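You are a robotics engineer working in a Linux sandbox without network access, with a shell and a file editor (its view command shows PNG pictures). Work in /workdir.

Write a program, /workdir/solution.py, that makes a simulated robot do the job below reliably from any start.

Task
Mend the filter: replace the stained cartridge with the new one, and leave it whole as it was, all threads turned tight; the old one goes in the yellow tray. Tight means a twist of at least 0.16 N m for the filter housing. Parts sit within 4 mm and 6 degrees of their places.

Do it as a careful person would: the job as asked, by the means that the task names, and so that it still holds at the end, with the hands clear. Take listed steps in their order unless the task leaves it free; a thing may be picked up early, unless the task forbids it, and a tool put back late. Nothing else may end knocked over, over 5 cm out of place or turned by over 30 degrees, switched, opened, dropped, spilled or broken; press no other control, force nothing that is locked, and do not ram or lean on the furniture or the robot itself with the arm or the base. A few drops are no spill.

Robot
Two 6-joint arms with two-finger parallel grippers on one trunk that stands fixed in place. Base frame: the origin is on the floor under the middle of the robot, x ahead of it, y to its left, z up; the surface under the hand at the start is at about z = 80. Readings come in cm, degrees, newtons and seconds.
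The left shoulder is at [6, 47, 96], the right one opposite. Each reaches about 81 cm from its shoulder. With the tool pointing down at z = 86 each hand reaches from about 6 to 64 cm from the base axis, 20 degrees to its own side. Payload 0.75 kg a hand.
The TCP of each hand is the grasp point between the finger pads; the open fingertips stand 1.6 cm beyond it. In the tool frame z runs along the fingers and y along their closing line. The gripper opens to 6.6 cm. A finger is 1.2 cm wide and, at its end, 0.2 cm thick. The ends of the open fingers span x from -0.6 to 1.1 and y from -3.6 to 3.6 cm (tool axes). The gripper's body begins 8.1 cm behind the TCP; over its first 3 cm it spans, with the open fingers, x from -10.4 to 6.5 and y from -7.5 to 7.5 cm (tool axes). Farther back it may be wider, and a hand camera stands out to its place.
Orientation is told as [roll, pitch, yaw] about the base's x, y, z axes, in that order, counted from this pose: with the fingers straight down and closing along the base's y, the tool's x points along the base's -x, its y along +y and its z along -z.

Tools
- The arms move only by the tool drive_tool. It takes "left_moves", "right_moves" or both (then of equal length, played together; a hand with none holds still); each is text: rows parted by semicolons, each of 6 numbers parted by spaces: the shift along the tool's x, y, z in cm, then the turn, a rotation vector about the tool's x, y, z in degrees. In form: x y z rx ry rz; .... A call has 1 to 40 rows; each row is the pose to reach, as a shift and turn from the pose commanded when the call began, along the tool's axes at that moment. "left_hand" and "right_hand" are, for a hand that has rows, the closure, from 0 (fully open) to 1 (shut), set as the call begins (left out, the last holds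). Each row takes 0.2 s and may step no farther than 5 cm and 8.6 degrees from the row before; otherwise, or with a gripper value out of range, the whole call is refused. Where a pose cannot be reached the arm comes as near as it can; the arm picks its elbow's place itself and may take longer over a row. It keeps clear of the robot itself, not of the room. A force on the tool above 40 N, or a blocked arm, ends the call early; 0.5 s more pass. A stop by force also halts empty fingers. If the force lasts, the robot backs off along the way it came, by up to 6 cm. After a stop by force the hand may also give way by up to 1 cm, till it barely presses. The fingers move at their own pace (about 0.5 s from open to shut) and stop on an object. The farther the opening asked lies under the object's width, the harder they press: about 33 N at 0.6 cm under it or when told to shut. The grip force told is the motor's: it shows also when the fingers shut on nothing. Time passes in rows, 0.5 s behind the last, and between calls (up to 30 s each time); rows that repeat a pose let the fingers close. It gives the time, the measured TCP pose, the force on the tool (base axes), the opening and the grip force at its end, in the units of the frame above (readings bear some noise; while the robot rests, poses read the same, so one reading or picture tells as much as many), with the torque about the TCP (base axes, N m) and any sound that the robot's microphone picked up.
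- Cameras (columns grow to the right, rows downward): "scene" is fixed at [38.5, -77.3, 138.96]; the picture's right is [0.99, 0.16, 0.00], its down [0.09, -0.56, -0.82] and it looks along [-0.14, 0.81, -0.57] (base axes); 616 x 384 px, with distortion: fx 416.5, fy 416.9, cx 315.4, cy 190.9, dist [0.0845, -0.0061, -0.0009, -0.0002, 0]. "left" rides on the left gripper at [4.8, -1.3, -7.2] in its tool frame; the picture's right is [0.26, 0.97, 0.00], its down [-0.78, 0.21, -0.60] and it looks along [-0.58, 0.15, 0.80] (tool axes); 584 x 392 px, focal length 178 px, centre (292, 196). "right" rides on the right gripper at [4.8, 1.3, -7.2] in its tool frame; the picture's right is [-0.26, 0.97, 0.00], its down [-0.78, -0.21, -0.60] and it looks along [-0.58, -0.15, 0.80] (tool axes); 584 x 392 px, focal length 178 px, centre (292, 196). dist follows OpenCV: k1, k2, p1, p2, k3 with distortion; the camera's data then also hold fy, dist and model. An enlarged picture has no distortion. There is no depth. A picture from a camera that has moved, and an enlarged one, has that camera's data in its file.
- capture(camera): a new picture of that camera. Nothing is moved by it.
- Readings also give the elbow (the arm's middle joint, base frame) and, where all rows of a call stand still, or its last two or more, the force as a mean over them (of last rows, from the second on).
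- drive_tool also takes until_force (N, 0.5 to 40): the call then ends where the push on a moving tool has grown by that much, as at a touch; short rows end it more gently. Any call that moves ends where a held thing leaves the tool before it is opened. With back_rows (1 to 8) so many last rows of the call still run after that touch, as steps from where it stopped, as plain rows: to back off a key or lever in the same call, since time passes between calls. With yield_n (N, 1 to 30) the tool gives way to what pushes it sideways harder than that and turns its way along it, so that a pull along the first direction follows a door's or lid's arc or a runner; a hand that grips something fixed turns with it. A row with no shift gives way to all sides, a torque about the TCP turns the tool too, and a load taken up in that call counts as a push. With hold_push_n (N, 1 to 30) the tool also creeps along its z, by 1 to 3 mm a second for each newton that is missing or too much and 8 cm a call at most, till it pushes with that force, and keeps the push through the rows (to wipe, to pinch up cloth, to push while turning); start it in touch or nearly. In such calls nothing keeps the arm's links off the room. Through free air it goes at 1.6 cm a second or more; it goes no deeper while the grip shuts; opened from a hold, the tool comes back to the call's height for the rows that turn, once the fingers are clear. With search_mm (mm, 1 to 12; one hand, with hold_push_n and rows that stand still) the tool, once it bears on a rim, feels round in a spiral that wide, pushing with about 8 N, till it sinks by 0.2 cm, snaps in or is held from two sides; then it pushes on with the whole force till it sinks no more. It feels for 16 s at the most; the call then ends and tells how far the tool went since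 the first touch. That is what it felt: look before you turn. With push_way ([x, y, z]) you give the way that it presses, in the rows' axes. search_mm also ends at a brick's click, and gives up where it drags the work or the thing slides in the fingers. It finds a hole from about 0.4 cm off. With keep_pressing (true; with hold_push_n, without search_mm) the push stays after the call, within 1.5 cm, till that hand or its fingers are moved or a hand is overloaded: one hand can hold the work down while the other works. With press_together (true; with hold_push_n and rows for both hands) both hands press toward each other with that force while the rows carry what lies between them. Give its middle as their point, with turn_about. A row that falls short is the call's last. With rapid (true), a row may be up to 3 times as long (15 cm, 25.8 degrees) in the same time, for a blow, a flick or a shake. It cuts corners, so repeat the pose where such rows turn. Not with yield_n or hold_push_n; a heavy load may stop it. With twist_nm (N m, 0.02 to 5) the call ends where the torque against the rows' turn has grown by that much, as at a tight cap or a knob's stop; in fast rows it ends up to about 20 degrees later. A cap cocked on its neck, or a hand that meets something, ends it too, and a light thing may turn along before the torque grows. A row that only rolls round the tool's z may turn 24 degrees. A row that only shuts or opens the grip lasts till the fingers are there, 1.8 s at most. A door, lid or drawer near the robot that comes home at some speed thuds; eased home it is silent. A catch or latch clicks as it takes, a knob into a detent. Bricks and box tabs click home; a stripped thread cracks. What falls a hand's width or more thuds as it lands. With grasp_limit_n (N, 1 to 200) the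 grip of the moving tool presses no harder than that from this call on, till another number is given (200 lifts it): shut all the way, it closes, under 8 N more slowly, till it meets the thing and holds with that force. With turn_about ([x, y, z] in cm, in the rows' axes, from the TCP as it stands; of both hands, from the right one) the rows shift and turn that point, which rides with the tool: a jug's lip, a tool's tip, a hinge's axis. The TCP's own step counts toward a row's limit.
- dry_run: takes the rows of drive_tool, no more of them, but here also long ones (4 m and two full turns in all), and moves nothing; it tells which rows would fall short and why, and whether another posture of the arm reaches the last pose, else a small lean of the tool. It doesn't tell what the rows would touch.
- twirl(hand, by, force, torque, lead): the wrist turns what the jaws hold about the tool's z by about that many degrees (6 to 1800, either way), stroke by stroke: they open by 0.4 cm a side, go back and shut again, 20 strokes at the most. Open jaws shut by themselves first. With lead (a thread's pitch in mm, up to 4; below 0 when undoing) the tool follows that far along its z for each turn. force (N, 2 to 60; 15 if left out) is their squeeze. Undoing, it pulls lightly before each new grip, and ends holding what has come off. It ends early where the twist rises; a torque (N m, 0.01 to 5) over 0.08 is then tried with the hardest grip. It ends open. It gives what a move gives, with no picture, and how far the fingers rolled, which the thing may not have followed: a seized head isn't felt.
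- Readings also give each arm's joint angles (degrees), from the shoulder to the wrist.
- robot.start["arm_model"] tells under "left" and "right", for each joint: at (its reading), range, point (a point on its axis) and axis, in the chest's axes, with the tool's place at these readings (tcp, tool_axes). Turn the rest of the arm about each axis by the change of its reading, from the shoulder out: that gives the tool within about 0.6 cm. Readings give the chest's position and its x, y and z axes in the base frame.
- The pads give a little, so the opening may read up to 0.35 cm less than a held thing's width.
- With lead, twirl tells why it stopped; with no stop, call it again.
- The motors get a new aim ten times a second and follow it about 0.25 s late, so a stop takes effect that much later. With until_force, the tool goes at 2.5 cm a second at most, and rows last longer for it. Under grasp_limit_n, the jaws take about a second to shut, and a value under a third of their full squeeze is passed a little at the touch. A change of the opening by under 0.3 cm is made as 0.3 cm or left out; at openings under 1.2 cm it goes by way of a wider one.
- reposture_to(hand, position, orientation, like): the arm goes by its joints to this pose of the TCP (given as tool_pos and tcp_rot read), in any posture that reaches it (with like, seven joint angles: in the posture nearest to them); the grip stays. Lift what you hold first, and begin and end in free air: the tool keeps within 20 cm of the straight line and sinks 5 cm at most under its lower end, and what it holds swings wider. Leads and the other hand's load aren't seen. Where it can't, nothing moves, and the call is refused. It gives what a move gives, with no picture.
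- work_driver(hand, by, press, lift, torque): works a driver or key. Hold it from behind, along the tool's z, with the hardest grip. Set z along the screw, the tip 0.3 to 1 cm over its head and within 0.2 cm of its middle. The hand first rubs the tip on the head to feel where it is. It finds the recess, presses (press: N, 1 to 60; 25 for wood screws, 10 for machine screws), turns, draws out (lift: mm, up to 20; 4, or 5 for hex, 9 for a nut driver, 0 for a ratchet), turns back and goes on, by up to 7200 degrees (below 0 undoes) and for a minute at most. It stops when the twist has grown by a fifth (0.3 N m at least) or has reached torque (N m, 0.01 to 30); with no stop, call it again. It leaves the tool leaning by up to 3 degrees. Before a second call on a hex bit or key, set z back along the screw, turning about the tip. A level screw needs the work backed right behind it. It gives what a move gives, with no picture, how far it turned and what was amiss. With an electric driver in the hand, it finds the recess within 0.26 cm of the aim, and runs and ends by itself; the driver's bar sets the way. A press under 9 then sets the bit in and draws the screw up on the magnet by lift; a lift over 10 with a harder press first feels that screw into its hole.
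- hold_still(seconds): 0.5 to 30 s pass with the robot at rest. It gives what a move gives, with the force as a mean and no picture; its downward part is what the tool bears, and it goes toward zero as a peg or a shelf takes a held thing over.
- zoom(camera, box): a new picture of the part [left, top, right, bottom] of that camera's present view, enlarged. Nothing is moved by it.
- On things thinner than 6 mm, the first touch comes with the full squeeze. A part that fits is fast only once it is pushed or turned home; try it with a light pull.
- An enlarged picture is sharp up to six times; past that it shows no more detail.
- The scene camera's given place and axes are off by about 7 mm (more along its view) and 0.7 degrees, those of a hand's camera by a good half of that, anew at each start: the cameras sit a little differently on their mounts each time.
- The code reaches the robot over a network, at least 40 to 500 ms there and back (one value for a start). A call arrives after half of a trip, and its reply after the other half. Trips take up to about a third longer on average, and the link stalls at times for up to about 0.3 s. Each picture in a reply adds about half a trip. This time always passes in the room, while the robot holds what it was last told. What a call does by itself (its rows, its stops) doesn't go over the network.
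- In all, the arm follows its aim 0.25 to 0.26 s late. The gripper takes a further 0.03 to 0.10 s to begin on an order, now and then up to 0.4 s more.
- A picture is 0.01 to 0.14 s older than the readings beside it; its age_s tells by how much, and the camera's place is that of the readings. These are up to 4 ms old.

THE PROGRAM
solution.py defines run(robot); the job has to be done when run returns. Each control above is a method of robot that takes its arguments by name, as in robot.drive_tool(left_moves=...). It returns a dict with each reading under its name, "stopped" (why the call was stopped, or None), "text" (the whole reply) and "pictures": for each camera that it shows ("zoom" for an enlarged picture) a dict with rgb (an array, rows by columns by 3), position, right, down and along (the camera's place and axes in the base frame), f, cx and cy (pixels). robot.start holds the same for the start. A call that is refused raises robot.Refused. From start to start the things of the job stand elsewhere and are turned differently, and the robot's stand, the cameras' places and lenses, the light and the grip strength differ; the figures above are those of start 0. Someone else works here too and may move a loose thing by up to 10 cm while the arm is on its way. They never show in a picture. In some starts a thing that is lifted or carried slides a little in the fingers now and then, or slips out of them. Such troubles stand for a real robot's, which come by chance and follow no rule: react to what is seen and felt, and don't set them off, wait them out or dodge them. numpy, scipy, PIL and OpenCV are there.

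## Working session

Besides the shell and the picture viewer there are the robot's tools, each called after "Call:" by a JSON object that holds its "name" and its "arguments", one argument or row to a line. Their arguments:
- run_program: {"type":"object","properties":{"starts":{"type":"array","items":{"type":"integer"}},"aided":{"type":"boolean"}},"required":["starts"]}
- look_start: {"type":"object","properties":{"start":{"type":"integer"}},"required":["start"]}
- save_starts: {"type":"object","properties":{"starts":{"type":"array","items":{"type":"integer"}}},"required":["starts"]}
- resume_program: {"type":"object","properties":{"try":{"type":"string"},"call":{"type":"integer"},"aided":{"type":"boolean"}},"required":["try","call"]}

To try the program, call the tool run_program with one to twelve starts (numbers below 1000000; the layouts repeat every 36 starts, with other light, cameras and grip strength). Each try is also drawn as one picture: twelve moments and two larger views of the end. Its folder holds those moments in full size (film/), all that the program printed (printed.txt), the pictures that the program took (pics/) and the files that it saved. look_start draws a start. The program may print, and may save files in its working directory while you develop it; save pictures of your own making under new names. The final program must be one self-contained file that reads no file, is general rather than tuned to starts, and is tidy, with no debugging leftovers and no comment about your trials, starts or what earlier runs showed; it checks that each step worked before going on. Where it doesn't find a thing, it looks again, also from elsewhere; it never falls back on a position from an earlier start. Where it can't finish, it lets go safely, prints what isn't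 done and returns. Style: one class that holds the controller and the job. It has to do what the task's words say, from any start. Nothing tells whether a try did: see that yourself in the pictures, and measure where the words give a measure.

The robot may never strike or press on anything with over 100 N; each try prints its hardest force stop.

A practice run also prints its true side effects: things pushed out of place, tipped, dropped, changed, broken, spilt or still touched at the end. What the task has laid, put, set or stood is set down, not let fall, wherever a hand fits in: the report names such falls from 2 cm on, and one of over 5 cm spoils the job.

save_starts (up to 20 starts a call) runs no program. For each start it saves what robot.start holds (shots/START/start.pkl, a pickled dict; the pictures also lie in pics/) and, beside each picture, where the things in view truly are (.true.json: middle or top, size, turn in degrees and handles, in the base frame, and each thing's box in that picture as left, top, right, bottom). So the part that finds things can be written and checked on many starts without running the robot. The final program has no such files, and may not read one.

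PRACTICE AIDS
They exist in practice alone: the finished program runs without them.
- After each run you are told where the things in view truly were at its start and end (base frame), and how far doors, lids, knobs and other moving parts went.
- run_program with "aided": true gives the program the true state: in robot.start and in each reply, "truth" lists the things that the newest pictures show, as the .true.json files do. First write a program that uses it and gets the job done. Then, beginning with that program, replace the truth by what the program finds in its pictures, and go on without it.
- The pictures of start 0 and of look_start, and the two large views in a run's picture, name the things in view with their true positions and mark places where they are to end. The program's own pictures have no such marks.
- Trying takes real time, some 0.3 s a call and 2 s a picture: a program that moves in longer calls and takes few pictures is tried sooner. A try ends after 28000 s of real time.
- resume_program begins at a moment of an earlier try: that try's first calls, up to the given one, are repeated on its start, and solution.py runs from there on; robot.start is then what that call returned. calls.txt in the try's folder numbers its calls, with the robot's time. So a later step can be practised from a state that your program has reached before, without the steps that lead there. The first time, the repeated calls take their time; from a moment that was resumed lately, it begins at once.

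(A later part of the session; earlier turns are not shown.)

```bash
cd /workdir && cat src/d_job.py
```

```text
# ---------------------------------------------------------------- the job

class FilterMender:
    """Works with one hand at a time while the other one watches.

    The arms' readings are off by degrees, so every picture is first placed on a chart of the counter's grain.
    That tells where the cameras, the hands and the parts truly are; all poses here are in the chart's frame."""

    def __init__(self, robot):
        self.robot = robot
        self.arms = [make_arm(robot.start, hand) for hand in ('left', 'right')]
        self.scene = make_view(robot.start['pictures']['scene'], False)
        self.housing, self.old, self.new, self.tray, self.boss, self.plate = make_parts()
        self.chart = self.bare = self.front_edge = self.tight_height = None
        self.clutter = np.zeros((0, 4))
        self.note(robot.start)

    def run(self):
        steps = [('find the filter, the new cartridge and the tray', self.survey),
                 ('unscrew the housing and set it aside', self.take_housing_off),
                 ('put the stained cartridge in the tray', lambda: self.transfer(self.old, self.tray_place)),
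                 ('fit the new cartridge', lambda: self.transfer(self.new, self.cartridge_seat)),
                 ('put the housing back', self.put_housing_back),
                 ('screw the housing tight', lambda: self.persist(self.screw_tight))]
        try:
            while steps:
                steps[0][1]()
                steps.pop(0)
            print('The filter is mended.')
        except Exception as trouble:
            print(f'Stopped: {trouble}. Not done: ' + '; '.join(name for name, _ in steps) + '.')
        for arm in self.arms:
            try:
                self.let_go(arm)
                self.watch(arm, self.seat() if self.plate.pose else MIDDLE)
            except (InterruptedError, self.robot.Refused) as trouble:
                print(f'The {arm.hand} hand could not withdraw: {trouble}.')

    def persist(self, action, *arguments):
        """Do something; if it is interrupted, let go and begin again."""
        for _ in range(3):
            try:
                return action(*arguments)
            except InterruptedError as trouble:
                self.recover(trouble)
        return action(*arguments)

    def recover(self, trouble):
        print(f'Trying again: {trouble}.')
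        for arm in self.arms:
            with suppress(InterruptedError):
                self.let_go(arm)

    # ------------------------------------------------------------ moving

    def note(self, reply):
        for arm in self.arms:
            pose = read_pose(reply, arm.hand)
            arm.angles = solve(arm, pose, np.array(reply[arm.hand + '_joint angles'], float)[JOINTS])
            arm.width = reply[arm.hand + '_gripper_width']
            arm.twist = reply[arm.hand + '_ft_torque'] @ pose[1][:, 2]

    def tool(self, arm):
        return true_tool(arm, arm.angles, arm.errors)

    def send(self, arm, aims, **options):
        """Aim the joints at these angles, one row each; rows that would be too long are split."""
        rows = []
        for before, after in zip([arm.aim] + aims, aims):
            shift, swing = between(chain(arm, before)[0], chain(arm, after)[0])
            count = int(max(np.linalg.norm(shift) / 4.5, np.linalg.norm(turn_vector(swing)) / 7.5)) + 1
            rows += list(np.linspace(before, after, count + 1)[1:])
        while rows:
            batch, rows, origin = rows[:22], rows[22:], chain(arm, arm.aim)[0]
            steps = [between(origin, chain(arm, aim)[0]) for aim in batch]
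            text = '; '.join(' '.join(f'{value:.4f}' for value in (*shift, *turn_vector(swing)))
                             for shift, swing in steps)
            reply = self.robot.drive_tool(**{arm.hand + '_moves': text}, **options)
            self.note(reply)
            arm.aim = arm.angles if reply['stopped'] else batch[-1]
            if reply['stopped']:
                raise InterruptedError(reply['stopped'])
            if 'out of reach' in reply['text']:
                with suppress(self.robot.Refused):
                    self.reset_aim(arm)
                raise InterruptedError(f'the {arm.hand} hand falls short')

    def reset_aim(self, arm):
        """Rows count from the commanded pose, which no reading tells; this makes it a known one."""
        pos, rot = chain(arm, arm.angles)[0]
        orientation = Rotation.from_matrix(rot @ TOOL_DOWN).as_euler('xyz', degrees=True)
        arm.aim = arm.angles
        self.note(self.robot.reposture_to(hand=arm.hand, position=pos.tolist(), orientation=orientation.tolist(),
                                          like=np.insert(arm.angles, 2, 0).tolist()))

    def drive(self, arm, poses, free=False, **options):
        """Lead the hand through true poses, each moving joint aimed ahead by its lag; in free air, learn the lags."""
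        path = [arm.angles]
        for pose in poses:
            path.append(true_angles(arm, pose, path[-1]))
        reached, way, aims = arm.angles, np.zeros(6), []
        for angles in path[1:]:
            moved = np.abs(angles - reached) > JOINT_GRAIN
            way = np.where(moved, np.sign(angles - reached), way)
            reached = np.where(moved, angles, reached)
            aims.append(angles + np.choose(way.astype(int) + 1, [arm.lag[0], arm.lag.mean(0), arm.lag[1]]))
        self.send(arm, aims + [aims[-1], path[-1] + arm.lag.mean(0)], **options)
        if free:
            lag = arm.lag + 0.35 * np.array([way < 0, way > 0]) * np.clip(path[-1] - arm.angles, -0.6, 0.6)
            arm.lag = np.clip(lag, LAG - LAG_DOUBT, LAG + LAG_DOUBT)

    def go(self, arm, pose, within=0.1, pace=1.0):
        """Glide to a pose through free air and close in on it; a held part is placed by its foot."""
        self.drive(arm, glide(arm, self.tool(arm), pose, pace), free=True)
        point = arm.hold if arm.load else (np.zeros(3), UPRIGHT)
        for attempt in range(16):
            off = np.linalg.norm((join(pose, point)[0] - join(self.tool(arm), point)[0]) * [1, 1, 0.6])
            if off < within * (1 + attempt / 12):
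                return
            if attempt > 3 and off > 1.2:
                raise InterruptedError(f'the {arm.hand} hand does not get where it should')
            self.drive(arm, [pose], free=True)

    def travel(self, arm, pose, within=0.2):
        """Go to a pose, over the top of things if it is not straight above or below."""
        here = self.tool(arm)
        if np.linalg.norm((pose[0] - here[0])[:2]) > 2 or np.linalg.norm(turn_vector(pose[1] @ here[1].T)) > 15:
            height = self.safe_heights(arm, glide(arm, here, pose), HEADROOM).max() if arm.load else TRAVEL_HEIGHT
            for end in (here, pose):
                if end[0][2] < height - 0.5:
                    self.go(arm, raised(end, height - end[0][2]) if arm.load else overhead(arm, end), within=0.6)
        self.go(arm, pose, within)

    def sink(self, arm, pose, press):
        """Lower the load in short steps to about a pose, till the aim lies by press under where it is held up."""
        pos, rot = pose
        for height in np.arange(self.tool(arm)[0][2] - pos[2] - 0.35, -4.0, -0.35):
            self.drive(arm, [(pos + (height + 0.15) * UP, rot), (pos + height * UP, rot)])
            if self.tool(arm)[0][2] - pos[2] - height > press:
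                break
        self.relax(arm)
        deeper = max(0.0, pos[2] - self.tool(arm)[0][2])
        arm.hold = between(self.tool(arm), raised(self.held(arm), deeper))

    def relax(self, arm):
        """Aim the joints at where they are, so that the hand presses on nothing."""
        self.send(arm, [arm.angles + arm.lag.mean(0)] * 2)

    def jaws(self, arm, closure):
        self.send(arm, [arm.aim], **{arm.hand + '_hand': closure})

    def grip(self, arm, width):
        self.jaws(arm, 1.0)
        if abs(arm.width - width) > 0.5:
            raise InterruptedError(f'the {arm.hand} fingers did not close on their part')

    def let_go(self, arm):
        """Set down what the hand still holds where it came from, open the fingers and rise clear."""
        for _ in range(3):
            if arm.load and arm.width > 2:
                with suppress(InterruptedError):
                    self.travel(arm, raised(arm.origin, max(self.tool(arm)[0][2] - arm.origin[0][2], 2)))
                    self.sink(arm, arm.origin, 0.4)
                    break
        arm.load = None
        if arm.width < OPEN - 0.3:
            self.jaws(arm, 0.0)
        if self.tool(arm)[0][2] < TRAVEL_HEIGHT - 1:
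            self.go(arm, overhead(arm, self.tool(arm)), within=0.6)

    def watch(self, arm, *sites):
        """Stand back from the nearest of the sites, with the camera on it."""
        site = min(sites, key=lambda point: np.linalg.norm(point[:2] - arm.shoulder[:2]))
        way = site[:2] - arm.shoulder[:2]
        point = arm.shoulder[:2] + unit(way) * np.clip(np.linalg.norm(way) - 20, 22, 55)
        pose = gripping(np.r_[point, TRAVEL_HEIGHT], bearing(arm, site), 35)
        if np.linalg.norm(pose[0] - self.tool(arm)[0]) > 3:
            self.let_go(arm)
            self.travel(arm, pose, within=1.0)

    def make_way(self, arm, *sites):
        """Have the other hand watch the sites where this one is to work."""
        other = self.arms[arm is self.arms[0]]
        gaps = [np.linalg.norm((point - other.shoulder)[:2]) for point in (self.tool(arm)[0], *sites)]
        if gaps[0] < min(gaps[1:]) - 2:
            self.watch(arm, *sites, self.tool(other)[0])
        self.watch(other, *sites)

    # ------------------------------------------------------------ seeing

    def picture(self, arm, picture):
        """A picture as a view. That of a hand's camera also tells where the arm has come to rest."""
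        view = make_view(picture, arm is not None)
        if arm:
            arm.angles = solve(arm, join((view.pos, view.rot), between(arm.mount, (np.zeros(3), UPRIGHT))), arm.angles)
        return view

    def capture(self, arm):
        """A hand's picture at the pose where the arm's model puts it."""
        view = self.picture(arm, self.robot.capture(camera=arm.hand)['pictures'][arm.hand])
        return posed(view, *true_camera(arm, arm.angles, arm.errors))

    def fix(self, arm):
        """Take a hand's picture and refine the arm's model by its true pose. Tells whether that was found."""
        guess = self.capture(arm)
        view = locate(guess, self.chart, lost=False) or locate(guess, self.chart, lost=True)
        if view is not None:
            arm.fixes = [fix for fix in arm.fixes if np.abs(fix[0] - arm.angles).max() > 2] + [(arm.angles, view)]
            self.calibrate(arm)
        arm.camera, arm.camera_at = view or guess, arm.angles
        return view is not None

    def calibrate(self, arm):
        arm.errors = least_squares(lambda errors: fix_misfit(arm, errors), arm.errors, max_nfev=8).x

    def zoom(self, arm, site, radius):
        """An enlarged picture of a site from a hand's camera or the scene's, or None if that does not face it."""
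        camera = arm.camera if arm else self.scene
        centre = project(camera, site)
        if not in_picture(camera, centre):
            return None
        half = radius * camera.f[0] / ((site - camera.pos) @ camera.rot[:, 2])
        box = np.r_[np.maximum(centre - half, 0), np.minimum(centre + half, camera.rgb.shape[1::-1])]
        reply = self.robot.zoom(camera=arm.hand if arm else 'scene', box=[int(edge) for edge in box])
        view = self.picture(arm, reply['pictures']['zoom'])
        pose = camera.pos, camera.rot
        if arm:
            then, now = (true_camera(arm, angles, arm.errors) for angles in (arm.camera_at, arm.angles))
            pose = join(pose, between(then, now))
        return posed(view, *pose)

    def look(self, site=None, radius=10.0):
        """A view from each camera: of a site, or of the whole workplace."""
        views = [self.zoom(None, *((MIDDLE, 36.0) if site is None else (site, radius)))]
        for arm in self.arms:
            wide = site is None or np.linalg.norm(site - true_camera(arm, arm.angles, arm.errors)[0]) < 2 * radius
            if wide or np.abs(arm.angles - arm.camera_at).max() > 2:
                self.fix(arm)
            views.append(arm.camera if wide else self.zoom(arm, site, radius))
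        return [self.mask_fingers(view) for view in views if view is not None]

    def look_at(self, part):
        return self.look(along(part, 0.5), max(part.top / 2, part.radius) + 3)

    def mask_fingers(self, view):
        fingers = [pos + finger(arm.width, side) @ rot.T
                   for arm in self.arms for pos, rot in [self.tool(arm)] for side in (-1, 1)]
        view.hidden = [corners for corners in fingers if ((corners - view.pos) @ view.rot[:, 2]).min() > 0.5]
        return view

    def measure(self, part, guesses, views, anywhere=False, freedom=None, frame=None):
        """The pose near one of the guesses that the views bear out best, or None if they bear out none.

        A part that may be anywhere has to show well in two views."""
        fits, in_place = [], PROOF_OF_BOSS if part is self.boss else PROOF_IN_PLACE
        for guess in guesses:
            slack = freedom or (part.freedom if upright(guess) else [1.5, 1.5, 0.7, 6, 6, 15])
            pose, shares = fit_part(part, guess, views, slack, 1.5 if anywhere else 0.8, frame)
            second, best = np.sort(np.r_[0, shares])[-2:]
            needed = self.proof_needed(part, pose) if anywhere else in_place
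            if best + second > needed and (second > 0.4 or not anywhere):
                fits.append((sum(shares), pose))
        return max(fits, key=lambda fit: fit[0])[1] if fits else None

    def proof_needed(self, part, pose):
        """How well two views must show a part in a pose: better amid clutter; none will do where it cannot rest."""
        if self.front_edge is None:
            return PROOF
        point = pose[0] if upright(pose) else pose[0] + part.top / 2 * pose[1][:, 2] - part.radius * UP
        from_base = distances(point[None], self.base_posts()).min()
        lowest = PLATE_TOP if from_base < -1 else COUNTER
        highest = PLATE_TOP if from_base < (12 if upright(pose) else 3) else COUNTER
        on_counter = point[0] >= self.front_edge and np.linalg.norm(point - MIDDLE) <= 48
        if not (on_counter and lowest - 0.7 < point[2] < highest + 2):
            return np.inf
        return PROOF + 0.4 * (distances(point[None], self.clutter).min(initial=0) < -0.5)

    def search(self, part, views):
        """A part's pose anywhere in the views, or None.

        White hardly stands out from the plate, so for a white part on it all places near the last one are tried."""
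        guesses = []
        if part.colour == 'white' and part.pose and on_seat(part):
            guesses = [(part.pose[0] + [x, y, 0], UPRIGHT) for x, y in product(range(-12, 13, 2), repeat=2)]
< truncated lines 287-571 >
...heights(arm, [arm.origin], part.headroom)[0] - arm.origin[0][2]
        for rise in np.r_[np.arange(3.0, top - 1 if seated else 0, 2.0), top]:
            self.drive(arm, glide(arm, self.tool(arm), raised(arm.origin, rise), 0.4), free=True)
        if self.check_hold(arm) and self.held(arm)[0][2] < foot[2] + 2.5:
            raise InterruptedError(f'the {part.name} needs a better grip')
        return True

    def ferry(self, arm, pose):
        """Carry the load to above a pose, low, so that it cannot fall far. After a climb, see that it has not slid."""
        way = self.low_way(arm, pose)
        for _ in range(3):
            rises = np.array([pos[2] for pos, _ in way]) - self.tool(arm)[0][2]
            crests = np.flatnonzero((rises > 1.5) & (np.diff(rises, append=0) < 0.3))
            if crests.size:
                self.follow(arm, way[:crests[0] + 1])
                self.check_hold(arm)
                way = self.low_way(arm, pose)
        self.follow(arm, way)
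        self.go(arm, raised(pose, self.safe_heights(arm, [pose], arm.load.headroom)[0] - pose[0][2]), within=0.2)

    def follow(self, arm, way):
        self.go(arm, way[0], within=0.4, pace=0.5)
        self.drive(arm, way, free=True)

    def carry(self, arm, part, goal, lean):
        """Bring the held part above its goal and look at both again. Gives the heading and the height left to go."""
        for _ in range(6):
            foot = goal(arm, None)
            heading = self.approach(arm, part, foot, lean)[1]
            self.ferry(arm, self.holding(arm, foot, heading, lean))
            rise = self.held(arm)[0][2] - foot[2]
            views = self.look(foot + (rise + part.top) / 2 * UP, (rise + part.top) / 2 + 4)
            self.check_hold(arm, views)
            high_enough = self.held(arm)[0][2] > foot[2] + rise - 0.4 * part.headroom
            if high_enough and np.linalg.norm(goal(arm, views) - foot) < 1.5:
                return heading, rise
        raise InterruptedError(f'the place for the {part.name} does not stay where it is')

    def put(self, arm, part, goal, lean):
        """Set the held part down at its goal, trying a little aside if it meets a rim. Tells if it stands there."""
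        for aside in 0.25 * np.array([(0, 0, 0), (-1, 0, 0), (1, 0, 0), (0, 1, 0), (0, -1, 0)]):
            heading, rise = self.carry(arm, part, goal, lean)
            foot = goal(arm, None) + aside
            seated = foot[2] > PLATE_TOP
            gap = SPIGOT_TOP + 0.6 - foot[2] if part is self.new else 1.2
            for height in np.linspace(gap, rise - 0.7, 5 if seated and part is self.housing else 1)[::-1]:
                self.go(arm, self.holding(arm, foot + height * UP, heading, lean), within=0.15, pace=0.6)
            self.check_hold(arm)
            self.go(arm, self.holding(arm, foot + gap * UP, heading, lean), within=0.08 if seated else 0.3)
            self.sink(arm, self.holding(arm, foot, heading, lean), 0.8 if part is self.new else 0.4)
            if self.held(arm)[0][2] < foot[2] + 0.8:
                self.release(arm)
                off = part.pose[0] - foot
                return upright(part.pose) and np.linalg.norm(off[:2]) < 2.0 and abs(off[2]) < (0.35 if seated else 1.0)
        raise InterruptedError(f'the {part.name} does not go down')

    def transfer(self, part, goal):
        """Take a part to its goal; goal(arm, views) gives the place of its foot, anew if it is given views.

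        Tells whether it got there; it does not if it is the housing and hangs on its thread."""
        seen = True
        for _ in range(12):
            try:
                if not seen:
                    self.find(part)
                    seen = True
                if not upright(part.pose):
                    if part is self.old and self.lies_in_tray(part):
                        return True
                    self.rescue(part)
                    continue
                arm, lean = self.choose(part, goal)
                heading = self.approach(arm, part, part.pose[0], lean)[1]
                self.make_way(arm, part.pose[0], goal(arm, None))
                if not self.hover(arm, part, heading, lean):
                    continue
                if not self.pick(arm, part, heading, lean):
                    return False
                if self.put(arm, part, goal, lean):
                    return True
            except InterruptedError as trouble:
                self.recover(trouble)
                seen = False
        raise RuntimeError(f'the {part.name} does not get to its place')

    # ------------------------------------------------------------ parts that have fallen over

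    def lies_in_tray(self, part):
        ends = (np.array([along(part, 0), along(part, 1)]) - self.tray.pose[0]) @ self.tray.pose[1]
        return (np.abs(ends) < [6.5, 5.3, 3.8]).all()

    def rescue_effort(self, arm, pose, posts):
        """As effort, but better not over the clutter at all, for its height is only a guess."""
        if max(strain(arm, pose), strain(arm, raised(pose, 6))) > 1.15:
            return np.inf
        return effort(arm, pose, posts, 6) + effort(arm, pose, self.clutter + [0, 0, 0, 12], 6) / 8

    def standing_ends(self, part, spots, posts):
        """For each grip that can stand a lying part up, the cost and the tool's pose of the best place to do so."""
        ends = {}
        for (k, arm), (side, lean) in product(enumerate(self.arms), SIDE_GRIPS[:4]):
            poses = [gripping(spot + SIDE_GRIP * part.top * UP, bearing(arm, spot) + aside, lean + 90 * side)
                     for spot in spots for aside in (-120, -100, -80, -55, -30, 0, 30, 55, 80, 100, 120)]
            ends[k, (side, lean)] = cheapest((self.rescue_effort(arm, pose, posts), pose) for pose in poses)
        return ends

    def better_places(self, part, spots, posts, ends):
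        """Poses in which a part could lie, each with the cost of standing it up from there."""
        places = []
        for spot, azimuth in product(spots, range(0, 360, 30)):
            pose = spot + part.radius * UP - SIDE_GRIP * part.top * lying(azimuth)[:, 2], lying(azimuth)
            if distances(pose[0] + np.outer([0.1, 0.9], part.top * pose[1][:, 2]), posts).min() > part.radius:
                cost = min(ends[k, grip][0] + self.rescue_effort(self.arms[k], side_grip(part, pose, *grip), posts)
                           for k, grip in ends)
                places.append((cost, pose))
        return [place for place in places if place[0] < 400]

    def plan_rescue(self, part):
        """The arm, its grip and its last pose that best stand a lying part up, or else lay it down to suit that.

        The stained cartridge is simply laid in the tray."""
        posts, ends = self.posts(part), {}
        if part is self.old:
            middle, posts = self.tray_place(None, None) + part.radius * UP, self.posts(part, self.tray.pose[0])
            axes = [lying(turn_vector(self.tray.pose[1])[2] + yaw) for yaw in (-25, 0, 25, 155, 180, 205)]
            places = [(0, (middle - SIDE_GRIP * part.top * rot[:, 2], rot)) for rot in axes]
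        else:
            spots = CHART_POINTS[::32, ::32].reshape(-1, 3)
            spots = spots[(spots[:, 0] > self.front_edge + 8) & (np.linalg.norm(spots - self.seat(), axis=1) < 35)]
            spots = spots[distances(spots, posts).min(1) > part.radius + 1.5]
            ends = self.standing_ends(part, spots, posts)
            places = self.better_places(part, spots, posts, ends)
        ways, tilt = [], np.degrees(np.arcsin(part.pose[1][2, 2]))
        for (k, arm), (side, lean) in product(enumerate(self.arms), SIDE_GRIPS):
            start = side_grip(part, part.pose, side, lean + side * tilt)
            cost = self.rescue_effort(arm, start, self.posts(part))
            if cost < np.inf:
                lays = [(60 + later + self.rescue_effort(arm, end, posts), end)
                        for later, pose in places for end in [side_grip(part, pose, side, lean)]]
                for more, end in (cheapest(lays), ends.get((k, (side, lean)), (np.inf, None))):
                    if more < np.inf and max(strain(arm, raised(pose, 12)) for pose in glide(arm, start, end)) < 1.2:
                        ways.append((cost + more, (arm, side, lean + side * tilt, end)))
        if not ways:
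            raise RuntimeError(f'the {part.name} has fallen out of reach')
        return cheapest(ways)[1]

    def rescue(self, part):
        """Lay the stained cartridge in the tray, or bring another part a step nearer to standing on the counter."""
        print(f'The {part.name} lies on its side; picking it up.')
        arm, side, lean, end = self.plan_rescue(part)
        start = side_grip(part, part.pose, side, lean)
        self.make_way(arm, start[0], wrist(arm, start), end[0], wrist(arm, end))
        if self.hover(arm, part, heading_and_lean(start[1])[0], lean):
            self.take(arm, part, side_grip(part, part.pose, side, lean))
            self.travel(arm, raised(end, 3))
            if upright(self.held(arm)):
                self.check_hold(arm)
                end = self.holding(arm, np.r_[self.held(arm)[0][:2], COUNTER], *heading_and_lean(end[1]))
            self.go(arm, raised(end, 1.2), within=0.3)
            self.sink(arm, end, 0.4)
            self.release(arm)

    # ------------------------------------------------------------ the thread

    def take_knob(self):
        """Bring the open fingers round the housing's knob. Gives the arm, its lean and its sweep to each side."""
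        for _ in range(4):
            foot = self.housing.pose[0]
            arm = min(self.arms, key=lambda arm: np.linalg.norm(foot - arm.shoulder))
            knob, heading = foot + KNOB * UP, bearing(arm, foot)
            stances = [(lean, sweep) for lean in range(0, 46, 3) for sweep in (80, 60, 45, 30)
                       if strain(arm, gripping(knob + THREAD_LENGTH * UP, heading + sweep, lean)) < 1]
            if not stances:
                raise RuntimeError('the housing cannot be reached')
            lean, sweep = min(stances, key=lambda stance: stance[0] + 600 / stance[1])
            steep = next(lean + more for more in range(0, 90, 5)
                         if strain(arm, gripping(knob + 5 * UP, heading, lean + more)) < 0.9)
            self.make_way(arm, foot)
            if self.hover(arm, self.housing, heading, steep):
                self.move_seat(self.housing)
                knob = self.housing.pose[0] + KNOB * UP
                self.go(arm, gripping(knob + 0.3 * UP, heading, steep), within=0.2, pace=0.5)
                return arm, lean, sweep
        raise RuntimeError('the housing does not stay in its place')

    def swing(self, arm, lean, start, end, pace, lift=(0, 0), **options):
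        """Turn the hand about the housing's axis, between two headings counted from the arm's bearing."""
        knob = self.housing.pose[0] + KNOB * UP
        shares = eased(abs(end - start) / pace)
        ups, angles = (np.interp(shares, (0, 1), ends) for ends in (lift, (start, end)))
        poses = [gripping(knob + up * UP, bearing(arm, knob) + angle, lean) for up, angle in zip(ups, angles)]
        self.drive(arm, poses, **options)

    def regrip(self, arm, lean, start):
        """With open fingers, go back to where a stroke starts, see where the housing is now and grip its knob."""
        heading = bearing(arm, self.seat())
        now = heading_and_lean(self.tool(arm)[1], heading)[0] - heading
        self.swing(arm, lean, now, start, 7, (0.2, 0.2), free=True)
        if not self.find(self.housing):
            raise InterruptedError('the housing is not where it was')
        self.move_seat(self.housing)
        self.go(arm, gripping(self.housing.pose[0] + KNOB * UP, heading + start, lean))
        self.grip(arm, KNOB_WIDTH)

    def unscrew(self, angle):
        """Turn the housing up in strokes, by this angle at least, and see that it has risen."""
        arm, lean, sweep = self.take_knob()
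        for stroke in range(1, int(900 / sweep)):
            self.regrip(arm, lean, -sweep)
            self.tight_height = self.tight_height or self.housing.pose[0][2]
            self.swing(arm, lean, -sweep, sweep, 5)
            self.jaws(arm, 0.0)
            if 2 * sweep * stroke > angle:
                self.swing(arm, lean, sweep, 0, 7, (0.3, 0.3), free=True)
                self.find(self.housing)
                if self.housing.pose[0][2] > self.tight_height + 0.7 * THREAD_LENGTH:
                    return
        raise RuntimeError('the housing does not come loose')

    def take_housing_off(self):
        for angle in (360 * THREAD_LENGTH / THREAD_PITCH + 70, 180, 360):
            self.persist(self.unscrew, angle)
            self.old.pose = self.seated_pose(self.old)
            self.find(self.new)
            self.find(self.tray)
            if self.transfer(self.housing, self.parking_place):
                return
        raise RuntimeError('the housing does not come off its thread')

    def put_housing_back(self):
        """If this goes wrong, set the housing down and see that the cartridge is seated before trying again."""
        for _ in range(2):
            try:
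                return self.transfer(self.housing, self.housing_seat)
            except RuntimeError as trouble:
                self.recover(trouble)
            self.new.pose = self.seated_pose(self.new)
            self.find(self.new)
            if not on_seat(self.new):
                self.transfer(self.new, self.cartridge_seat)
        return self.transfer(self.housing, self.housing_seat)

    def screw_tight(self):
        """Turn the housing down in strokes; near its seat go in small steps and read the twist after each."""
        arm, lean, sweep = self.take_knob()
        to_go, peak = 360 * THREAD_LENGTH / THREAD_PITCH, 0.0
        for _ in range(int(900 / sweep)):
            self.regrip(arm, lean, sweep)
            to_go = min(to_go, 360 * (self.housing.pose[0][2] - self.tight_height) / THREAD_PITCH)
            at, twist = sweep, 0.0
            while at > -sweep and twist < TIGHT:
                end = max(-sweep, at - max(to_go - 110, np.interp(peak, (0.1, 0.27), (8, 2))))
                self.swing(arm, lean, at, end, 5, [-0.1 - (sweep - angle) * THREAD_PITCH / 360 for angle in (at, end)])
                twist = (twist - 2 * arm.twist / np.cos(np.radians(lean))) / 3
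                at, to_go, peak = end, to_go - (at - end), max(peak, twist)
            self.relax(arm)
            self.jaws(arm, 0.0)
            if twist >= TIGHT:
                self.find(self.housing)
                if self.housing.pose[0][2] < self.tight_height + 0.15:
                    print(f'The housing is down on its seat, tightened with about {twist:.2f} N m.')
                    return
        raise RuntimeError('the housing does not get tight')


def run(robot):
    FilterMender(robot).run()
```

```bash
cd /workdir && sed -n 280,575p src/d_job.py
```

```text
    def search(self, part, views):
        """A part's pose anywhere in the views, or None.

        White hardly stands out from the plate, so for a white part on it all places near the last one are tried."""
        guesses = []
        if part.colour == 'white' and part.pose and on_seat(part):
            guesses = [(part.pose[0] + [x, y, 0], UPRIGHT) for x, y in product(range(-12, 13, 2), repeat=2)]
        if part is self.tray:
            places = likely_places(part, views, [(COUNTER, UPRIGHT)], 3)
            guesses = [(pos, turn([0, 0, yaw])) for pos, _ in places for yaw in (0, 45, 90, 135)]
        elif part is not self.boss:
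            guesses += likely_places(part, views, [(COUNTER, UPRIGHT), (PLATE_TOP + part.rest, UPRIGHT)])
            if self.tight_height:
                guesses += self.fallen_places(part, views)
        return self.measure(part, guesses, views, anywhere=True)

    def fallen_places(self, part, views):
        """Where a part that slipped from the fingers may have come to rest: on its seat, or lying somewhere."""
        stances = [(level + part.radius, lying(azimuth))
                   for level in (COUNTER, PLATE_TOP) for azimuth in range(0, 360, 15)]
        places = [(self.proof_needed(part, pose), pose) for pose in likely_places(part, views, stances, 300)]
        return [self.seated_pose(part),
                *[pose for proof, pose in places if proof == PROOF][:12],
                *[pose for proof, pose in places if PROOF < proof < np.inf][:6]]

    def confirm(self, part, views=None):
        """A part's pose if it is about where it was last seen, else None."""
        if part.pose is None:
            return self.search(part, views) if views else None
        guesses = [straightened(part.pose)] if upright(part.pose) else [part.pose, reversed_ends(part)]
        return self.measure(part, guesses, views or self.look_at(part))

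    def find(self, part, views=None):
        """Bring a part's pose up to date: look where it was, then everywhere, then from elsewhere.

        Tells whether it was about where it had been, with the hands left as they were."""
        before, pose = part.pose, views and self.confirm(part, views)
        for aside in (None, 0, 18, -18):
            if aside is not None:
                self.look_from_elsewhere(aside)
            pose = pose or self.confirm(part) or self.search(part, self.look())
            if pose:
                part.pose = pose
                return aside is None and before is not None and np.linalg.norm(pose[0] - before[0]) < 1.0
        raise RuntimeError(f'the {part.name} is nowhere to be seen')

    def look_from_elsewhere(self, aside):
        site = (self.seat() if self.plate.pose else MIDDLE) + [0, aside, 0]
        busy = [self.tool(arm)[0] for arm in self.arms if arm.load]
        for arm in sorted(self.arms, key=lambda arm: -aside * arm.shoulder[1]):
            if not arm.load:
                self.watch(arm, site, *busy)

    def survey(self):
        """Chart the counter from several poses of both hands, learn the arms' errors and find the parts."""
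        rounds = [((33, 27, 107), 35, 0), ((30, 22, 107), -105, 0), ((37, 24, 105), -50, 30), ((30, 22, 106), -35, 10)]
        shots = []
        for arm in self.arms:
            self.reset_aim(arm)
        for number, (point, heading, lean) in enumerate(rounds):
            for arm, side in zip(self.arms, (1, -1)):
                self.travel(arm, gripping(np.array(point) * [1.0, side, 1.0], heading * side, lean), within=1.0)
            if number == 0:
                overview = self.zoom(None, MIDDLE, 32.0)
            shots += [(arm, arm.angles, self.mask_fingers(self.capture(arm))) for arm in self.arms]
        views, placed = [overview], []
        for _ in range(2):
            for shot in [shot for shot in shots if not any(shot is done for done in placed)]:
                view = locate(shot[2], draw_chart(views), lost=True)
                if view is not None:
                    views.append(view)
                    placed.append(shot)
        if any(sum(shot[0] is arm for shot in placed) < 2 for arm in self.arms):
            raise RuntimeError('the hands\' cameras do not find their place over the counter')
        for _ in range(2):
            views = adjust(views, [overview] + [shot[2] for shot in placed], [(0.7, 0.5)] + [(0.8, 4.0)] * len(placed))
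        self.adopt(views, placed)
        self.find(self.housing, views)
        for arm in self.arms:
            self.watch(arm, self.housing.pose[0])
            if self.fix(arm):
                views.append(self.mask_fingers(arm.camera))
                placed.append((arm, arm.angles, arm.camera))
        scale = self.true_scale()
        views = [rescaled(view, scale) for view in views]
        self.adopt(views, placed)
        self.bare = bare_counter(views)
        self.find(self.new, views)
        self.find(self.tray, views)
        foot = np.r_[self.housing.pose[0][:2], PLATE_TOP]
        yaw = min(range(0, 360, 5), key=lambda yaw: room_at(
            self.bare, foot + 0.9 * self.plate.pieces[0] @ turn([0, 0, yaw]).T).mean())
        self.plate.pose = fit_part(self.plate, (foot, turn([0, 0, yaw])), views, self.plate.freedom, 1.5)[0]
        width = self.bare.mean(1)
        self.front_edge = CHART_ORIGIN[0] + CELL * np.argmax(width > 0.3 * width.max())
        cells = CHART_POINTS[::16, ::16][self.bare[::16, ::16] == 0]
        cells = cells[(cells[:, 0] > self.front_edge + 3) & (distances(cells, self.posts()).min(1) > 3.5)]
        self.clutter = np.c_[cells[:, :2], np.tile([2.0, CLUTTER_TOP], (len(cells), 1))]

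    def true_scale(self):
        """By how much the chart has to be stretched for the housing to stand at its known height."""
        self.find(self.housing)
        views, scale = self.look_at(self.housing), 1.0
        height = np.mean([arm.camera.pos[2] for arm in self.arms]) - COUNTER + 5
        for _ in range(5):
            self.housing.pose = fit_part(self.housing, self.housing.pose, [rescaled(view, scale) for view in views],
                                         self.housing.freedom, 0.5)[0]
            scale = np.clip(scale + (PLATE_TOP - self.housing.pose[0][2]) / height, 0.95, 1.05)
        return scale

    def adopt(self, views, shots):
        """Take these views, the scene camera's first, as the reference that later pictures are placed by."""
        self.chart = draw_chart(views)
        self.scene = posed(self.scene, views[0].pos, views[0].rot)
        for arm in self.arms:
            arm.fixes = [(shot[1], view) for shot, view in zip(shots, views[1:]) if shot[0] is arm]
            arm.camera_at, arm.camera = arm.fixes[-1]
            self.calibrate(arm)
            self.calibrate(arm)

    def seat(self):
        return self.plate.pose[0]

    def seated_pose(self, part):
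        return self.seat() + part.rest * UP, UPRIGHT

    def move_seat(self, part):
        """The base is loose, so its place follows from whatever was last seen on it."""
        if not on_seat(part):
            raise RuntimeError(f'the {part.name} is no longer on the base')
        foot, axes = np.r_[part.pose[0][:2], PLATE_TOP], self.plate.pose[1]
        if np.linalg.norm(foot - self.seat()) > 2:
            guesses = [(foot, turn([0, 0, yaw]) @ axes) for yaw in range(-60, 61, 20)]
            axes = (self.measure(self.plate, guesses, self.look(foot, 14.0), anywhere=True) or self.plate.pose)[1]
        self.plate.pose = foot, axes

    # ------------------------------------------------------------ planning

    def base_posts(self):
        seat, axes = self.plate.pose
        return np.c_[seat[:2] + BASE_POSTS[:, :2] @ axes[:2, :2].T, BASE_POSTS[:, 2:]]

    def posts(self, without=None, around=None):
        """What is in the way, as upright posts, leaving out a part and whatever stands right at a point."""
        posts = [[*along(part, share)[:2], part.radius, summit(part)] for share in (0.2, 0.5, 0.8)
                 for part in (self.housing, self.old, self.new) if part is not without and part.pose]
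        posts.append([*self.tray.pose[0][:2], 7.0, summit(self.tray)])
        posts = np.r_[posts, self.base_posts(), self.clutter]
        return posts if around is None else posts[np.linalg.norm(posts[:, :2] - around[:2], axis=1) > 1]

    def safe_heights(self, arm, poses, headroom):
        """For each pose, the least height of the TCP at which the hand, and by headroom its load, clear everything."""
        posts, heights = self.posts(arm.load), []
        hand, load = np.r_[both_fingers(arm.width), PALM], arm.hold[0] + arm.load.points @ arm.hold[1].T
        for pos, rot in poses:
            near = posts[distances(pos[None], posts)[0] < 22]
            points = np.r_[pos[:2], 0] + np.r_[hand @ rot.T - HEADROOM * UP, load @ rot.T - headroom * UP]
            ground = np.where(distances(points, near) < ROOM, near[:, 3], 0).max(1, initial=COUNTER + 0.5)
            heights.append((ground - points[:, 2]).max())
        return np.array(heights)

    def low_way(self, arm, pose):
        """Poses that bring the load above a pose, bending round tall things so that it can stay low."""
        here, ways = self.tool(arm), []
        straight = [here, *glide(arm, here, raised(pose, here[0][2] - pose[0][2]), 0.4)]
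        for aside, yaw in product((0, -2, 2, -4, 4), (0, -25, 25, -50, 50)):
            way = bent(straight, aside, yaw)
            way = ramped(way, self.safe_heights(arm, way, arm.load.headroom))
            height, stretch = np.mean([pos[2] for pos, _ in way]), max(strain(arm, step) for step in way)
            ways.append((height + abs(aside) / 8 + abs(yaw) / 60 + 50 * max(0, stretch - 0.95), way))
        return cheapest(ways)[1]

    def approach(self, arm, part, foot, lean):
        """The cost and the heading of the best way to hold a part at a place and at carrying height above it."""
        posts, point, rise = self.posts(part, foot), foot + part.grip * UP, CARRY_HEIGHT - foot[2]
        headings = bearing(arm, foot) + np.array([0, 15, -15, 30, -30, 50, -50, 70, -70])
        return min((effort(arm, gripping(point, heading, lean, part.depth), posts, rise), heading)
                   for heading in headings)

    def choose(self, part, goal):
        """The arm and the lean of its fingers that suit both ends of a part's way.

        The stained cartridge has to pass the tap, and a leaning hand can do that lower."""
        ends = [(part.pose[0], goal(arm, None)) for arm in self.arms]
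        wished = 40 if part is self.old else 0
        cost, k, lean = min((abs(lean - wished) + sum(self.approach(arm, part, foot, lean)[0] for foot in ends[k]),
                             k, lean) for k, arm in enumerate(self.arms) for lean in range(0, 61, 5))
        if cost > 400:
            raise RuntimeError(f'the {part.name} cannot be reached')
        return self.arms[k], lean

    def parking_place(self, arm, views):
        """A bare spot of the counter near the filter, on the arm's side and out of everything's way."""
        cells = CHART_POINTS[::4, ::4].reshape(-1, 3)

        def distance(point):
            return np.linalg.norm(cells[:, :2] - point[:2], axis=1)

        sight = unit(arm.shoulder - self.seat())
        keep_off = ((self.seat(), 14), (self.new.pose[0], 13), (self.tray.pose[0], 13), (self.base_posts()[-1], 10),
                    (self.seat() + 13 * sight, 7), ((self.seat() + self.new.pose[0]) / 2, 9))
        cost = (0.15 * distance(self.seat()) + 0.15 * distance(arm.shoulder) + 0.1 * cells[:, 0]
                + 1.5 * np.maximum(0, 6.5 - room_at(self.bare, cells)) ** 2
                + 0.3 * np.maximum(0, self.front_edge + 14 - cells[:, 0]) ** 2
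                + sum(np.maximum(0, keep - distance(point)) ** 2 for point, keep in keep_off))
        return cells[np.argmin(cost)]

    def tray_place(self, arm, views):
        if views:
            self.find(self.tray, views)
        return np.r_[self.tray.pose[0][:2], TRAY_FLOOR]

    def cartridge_seat(self, arm, views):
        if views:
            pos, rot = self.held(arm)
            for view in views:
                view.hidden = [*view.hidden, pos + self.new.points @ rot.T]
            self.boss.pose = self.seated_pose(self.boss)
            self.find(self.boss, views)
            self.move_seat(self.boss)
        return self.seated_pose(self.new)[0]

    def housing_seat(self, arm, views):
        """The housing half hides the cartridge, so a look from here counts only if it shows that the base has moved."""
        self.move_seat(self.new)
        if views and not self.find(self.new):
            self.move_seat(self.new)
        self.new.pose = self.seated_pose(self.new)
        return self.seat() + THREAD_LENGTH * UP

    # ------------------------------------------------------------ carrying parts

    def held(self, arm):
        return join(self.tool(arm), arm.hold)

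    def holding(self, arm, foot, heading, lean):
        """The tool's pose that stands the held part upright on a point."""
        rot = leaning(heading, lean)
        rot = turn(np.degrees(np.cross(rot @ arm.hold[1][:, 2], UP))) @ rot
        return foot - rot @ arm.hold[0], rot

    def check_hold(self, arm, views=None):
        """See how the part sits in the fingers. Tells whether it has slid."""
        part = arm.load
        views = views or self.look(self.held(arm)[0] + (part.top / 2 - 1) * UP, part.top / 2 + 4)
        pos, rot = self.held(arm)
        guesses = [(pos - slide * rot[:, 2], rot) for slide in np.arange(0, 4.1, 0.8)]
        frame = pos + part.grip * rot[:, 2], turn([0, 0, heading_and_lean(self.tool(arm)[1])[0]])
        pose = self.measure(part, guesses, views, freedom=[0.4, 0.2, 0.6, 1.5, 3, 0.01], frame=frame)
        if pose is None:
            raise InterruptedError(f'the {part.name} is not seen in the fingers')
        arm.hold, slid = between(self.tool(arm), pose), np.linalg.norm(pose[0] - pos) > 1
        if slid:
            print(f'The {part.name} has slid in the fingers.')
        return slid

    def hover(self, arm, part, heading, lean):
        """Stand above a part and look at it again. Tells whether it is still about where it was."""
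        self.travel(arm, gripping(np.r_[along(part, SIDE_GRIP)[:2], summit(part) + 3.2], heading, lean))
        stayed = self.find(part)
        if not stayed and on_seat(part):
            self.move_seat(part)
        return stayed

    def take(self, arm, part, pose):
        self.go(arm, pose, within=0.15, pace=0.3)
        self.grip(arm, part.width)
        self.relax(arm)
        arm.load, arm.origin, arm.hold = part, self.tool(arm), between(self.tool(arm), part.pose)

    def release(self, arm):
        """Open the fingers, draw them off the part that has been set down and see how it stands."""
        part, arm.load = arm.load, None
        part.pose = self.held(arm)
        self.jaws(arm, 0.0)
        pose = self.tool(arm)
        self.go(arm, raised(pose, summit(part) + 3.2 - (pose[0] + PAD_DEPTH * pose[1][:, 2])[2]), within=0.5, pace=0.3)
        self.find(part)

    def pick(self, arm, part, heading, lean):
        """From above a part, grip it and lift it clear. Tells whether it came away."""
        foot = part.pose[0]
        pose = gripping(foot + part.grip * UP, heading, lean, part.depth)
        tips = (pose[0] + 1.6 * pose[1][:, 2])[2] - foot[2]
        self.go(arm, raised(pose, part.shoulder + 1 - tips), pace=0.6)
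        self.take(arm, part, pose)
        self.drive(arm, glide(arm, arm.origin, raised(arm.origin, 1), 0.4))
        seated = foot[2] > PLATE_TOP - 1
        if part is self.housing and seated and self.tool(arm)[0][2] < arm.origin[0][2] + 0.3:
            self.let_go(arm)
            return False
        top = self.safe_heights(arm, [arm.origin], part.headroom)[0] - arm.origin[0][2]
        for rise in np.r_[np.arange(3.0, top - 1 if seated else 0, 2.0), top]:
            self.drive(arm, glide(arm, self.tool(arm), raised(arm.origin, rise), 0.4), free=True)
        if self.check_hold(arm) and self.held(arm)[0][2] < foot[2] + 2.5:
            raise InterruptedError(f'the {part.name} needs a better grip')
```

```bash
cd /workdir && cat src/c_arm.py
```

```text
# ---------------------------------------------------------------- the arms

def make_arm(start, hand):
    """An arm's chain of joints, and what is learnt about it on the way."""
    model = start['arm_model'][hand]
    chest = np.array(start['chest position'], float)
    places = np.array(model['point'])[JOINTS] + chest
    tcp = np.array(model['tcp']) + chest
    camera = make_view(start['pictures'][hand], True)
    return SimpleNamespace(
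        hand=hand, at=np.array(model['at'])[JOINTS], axes=unit(np.array(model['axis'])[JOINTS]), places=places,
        home=(tcp, Rotation.from_matrix(np.array(model['tool_axes']).T).as_matrix()), shoulder=places[1],
        lengths=np.linalg.norm(np.diff([places[1], places[2], places[4], tcp], axis=0), axis=1),
        mount=between(read_pose(start, hand), (camera.pos, camera.rot)), camera=None,
        errors=np.zeros(19), fixes=[], lag=LAG,
        camera_at=None, angles=None, aim=None, width=OPEN, twist=0.0, load=None, hold=None, origin=None)


def read_pose(reply, hand):
    rotation = Rotation.from_euler('xyz', reply[hand + '_tcp_rot'], degrees=True).as_matrix()
    return np.array(reply[hand + '_tool_pos'], float), rotation @ TOOL_DOWN


def chain(arm, angles):
    """The tool's pose as the motors tell it, and how it changes with each joint."""
    rot, shift, axes, places = np.eye(3), np.zeros(3), [], []
    for axis, place, step in zip(arm.axes, arm.places, turn(arm.axes * (angles - arm.at)[:, None])):
        axes.append(rot @ axis)
        places.append(rot @ place + shift)
        shift, rot = shift + rot @ (place - step @ place), rot @ step
    pose = join((shift, rot), arm.home)
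    return pose, np.c_[np.radians(np.cross(axes, pose[0] - places)), axes].T


def solve(arm, pose, angles):
    """The joint angles near these at which the motors would tell this pose."""
    weight = np.repeat([1.0, 0.3], 3)
    for _ in range(20):
        (pos, rot), jacobian = chain(arm, angles)
        error, jacobian = weight * np.r_[pose[0] - pos, turn_vector(pose[1] @ rot.T)], weight[:, None] * jacobian
        if np.abs(error).max() < 1e-3:
            break
        step = np.linalg.solve(jacobian.T @ jacobian + 1e-5 * np.eye(6), jacobian.T @ error)
        angles = angles + step * min(1.0, 20 / np.abs(step).max())
    return angles


def true_tool(arm, angles, errors):
    """errors holds the joints' offsets, the camera's on its mount, and the chart's shift, turn and stretch."""
    pos, rot = chain(arm, angles + errors[:6])[0]
    return join((MIDDLE + errors[12:15], turn(errors[15:18])), ((pos - MIDDLE) * (1 + errors[18] / 100), rot))


def true_camera(arm, angles, errors):
    return join(join(true_tool(arm, angles, errors), arm.mount), (errors[6:9], turn(errors[9:12])))


def off_chart(arm, pose):
    """A pose of the chart in the arm's own frame."""
    pos, rot = between((MIDDLE + arm.errors[12:15], turn(arm.errors[15:18])), pose)
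    return MIDDLE + pos / (1 + arm.errors[18] / 100), rot


def wrist(arm, pose):
    return pose[0] - arm.lengths[2] * pose[1][:, 2]


def true_angles(arm, pose, near):
    """The readings at which the hand is in a pose, or as near to it as it gets with the elbow still bent."""
    pos, rot = off_chart(arm, pose)
    span = wrist(arm, (pos, rot)) - arm.shoulder
    pos = pos - unit(span) * max(0.0, np.linalg.norm(span) - arm.lengths[:2].sum() + 0.25)
    guess = near + arm.errors[:6]
    guess[2] = max(guess[2], BENT_ELBOW)
    return solve(arm, (pos, rot), guess) - arm.errors[:6]


def fix_misfit(arm, errors):
    """How badly these errors explain where the arm's camera was found; the newest fixes count most."""
    gaps = []
    for age, (angles, view) in enumerate(reversed(arm.fixes)):
        pos, rot = true_camera(arm, angles, errors)
        gap = np.r_[view.pos - pos, turn_vector(view.rot @ rot.T)]
        gaps.append(gap / np.hypot(view.spread, np.repeat([0.03, 0.06], 3) * (1 + min(age, 6) / 6)))
    gaps = np.ravel(gaps)
    return np.r_[2 * np.sign(gaps) * np.sqrt(np.log1p(gaps * gaps / 4)) if np.any(arm.errors) else gaps,
                 errors / np.repeat([2.5, 0.35, 0.5, 0.8, 0.6, 0.6], [6, 3, 3, 3, 3, 1])]


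def strain(arm, pose):
    """0 for a pose that the arm reaches with ease, 1 and more if it is stretched or its wrist straight or overbent."""
    upper, fore = arm.lengths[:2]
    pos, rot = off_chart(arm, pose)
    span = wrist(arm, (pos, rot)) - arm.shoulder
    reach = np.linalg.norm(span)
    slope = np.arcsin(span[2] / reach) - np.arccos(min(1.0, (reach ** 2 + fore ** 2 - upper ** 2) / (2 * reach * fore)))
    outward = rot[:2, 2] @ unit(span[:2])
    ahead = np.cos(slope) * outward + np.sin(slope) * rot[2, 2]
    below = np.sin(slope) * outward - np.cos(slope) * rot[2, 2]
    return max(0.0, (reach - upper - fore + 2.8) / 2, (22 - reach) / 4, (0.55 - below) / 0.25, (-0.3 - ahead) / 0.2)


def finger(width, side, along=(0.0, 1.0)):
    """Corners of a finger in the tool's frame, at shares of the way from its tip to its root."""
    return np.array([[x, side * (width / 2 + y), 1.6 - 6.6 * t] for t in along
                     for x in (-0.6 - 1.4 * t, 1.1 + 1.2 * t) for y in (0.0, 0.3 + 3.7 * t)])


def both_fingers(width):
    return np.concatenate([finger(width, side, np.linspace(0, 1, 6)) for side in (-1, 1)])


FINGERS = both_fingers(OPEN)
PALM = np.array(list(product(np.linspace(-10.4, 6.5, 7), np.linspace(-7.5, 7.5, 6), (-8.1, -11.1))))


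def distances(points, posts):
    """How far each point is, seen from above, from each upright post (x, y, radius and top)."""
    return np.linalg.norm(points[:, None, :2] - posts[:, :2], axis=-1) - posts[:, 2]


def clearance(points, posts):
    return np.maximum(distances(points, posts), points[:, 2:] - posts[:, 3]).min(initial=10.0)


def effort(arm, pose, posts, rise):
    """How unwelcome a pose is, with the one by rise above it: by strain, by the hand's turn and by lack of room."""
    stretch = max(strain(arm, pose), strain(arm, raised(pose, rise)))
    ahead = bearing(arm, pose[0])
    aside = abs(heading_and_lean(pose[1], ahead)[0] - ahead)
    posts = posts[distances(pose[0][None], posts)[0] < 19]
    fingers, palm = (pose[0] + points @ pose[1].T for points in (FINGERS, PALM))
    rooms = clearance(fingers, posts), min(clearance(palm, posts), palm[:, 2].min() - COUNTER)
    return (15 * stretch ** 2 + 1000 * max(0, stretch - 1) + aside / 10 + 30 * max(0, aside - 122)
            + sum(10 * max(0, 3 - room) ** 2 + 100 * max(0, -room) for room in rooms))


def gripping(point, heading, lean, depth=PAD_DEPTH):
    """The tool's pose with a point between the fingers, by depth beyond the TCP."""
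    rot = leaning(heading, lean)
    return point - depth * rot[:, 2], rot


def side_grip(part, pose, side, lean):
    """The tool's pose across a part that lies in a pose, heading toward its top (side 1) or its foot (side -1)."""
    axis = pose[1][:, 2]
    return gripping(pose[0] + SIDE_GRIP * part.top * axis, np.degrees(np.arctan2(side * axis[1], side * axis[0])), lean)


def heading_and_lean(rot, near=0.0):
    heading = np.degrees(np.arctan2(-rot[0, 1], rot[1, 1]))
    return near + (heading - near + 180) % 360 - 180, np.degrees(np.arctan2(-rot[2, 0], -rot[2, 2]))


def bearing(arm, point):
    return np.degrees(np.arctan2(point[1] - arm.shoulder[1], point[0] - arm.shoulder[0]))


def overhead(arm, pose):
    """A pose at travelling height above another, leaning a little more or less if the reach needs that."""
    across = turn([0, 0, bearing(arm, pose[0])])[:, 1]
    poses = [(np.r_[pose[0][:2], TRAVEL_HEIGHT], turn(-more * across) @ pose[1]) for more in (0, 10, -10, 20, -20, 30)]
    return min(poses, key=lambda pose: max(strain(arm, pose), 0.9))


def eased(length):
    """Shares of a way, row by row, that starts and ends gently; length is in rows at full speed."""
    count = int(np.ceil(length * np.pi / 2)) + 1
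    return 0.5 - 0.5 * np.cos(np.pi * np.arange(1, count + 1) / count)


def glide(arm, start, end, pace=1.0):
    """Poses from one to another; the hand's heading never passes behind it."""
    first, last = (heading_and_lean(rot, bearing(arm, pos))[0] for pos, rot in (start, end))
    shift, yaw = end[0] - start[0], (last - first) * UP
    tip = turn_vector(turn(-yaw) @ end[1] @ start[1].T)
    length = max(np.linalg.norm(shift) / 3.0, np.linalg.norm(yaw + tip) / 6.0) / pace
    return [(start[0] + share * shift, turn(share * yaw) @ turn(share * tip) @ start[1]) for share in eased(length)]


def bent(poses, aside, yaw):
    """A level way with its middle shifted to the left by aside, and the hand turned there by yaw."""
    across = turn([0, 0, np.degrees(np.arctan2(*(poses[-1][0] - poses[0][0])[1::-1]))])[:, 1]
    shares = np.sin(np.linspace(0, np.pi, len(poses)))
    return [(pos + share * aside * across, turn(share * yaw * UP) @ rot) for share, (pos, rot) in zip(shares, poses)]


def ramped(poses, heights):
    """The poses at these heights at least, climbing and dropping by no more than 1.5 cm a row."""
    rows = np.arange(len(poses))
    heights = (heights - 1.5 * np.abs(rows[:, None] - rows)).max(1)
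    return [(np.r_[pos[:2], height], rot) for height, (pos, rot) in zip(heights, poses)]
```

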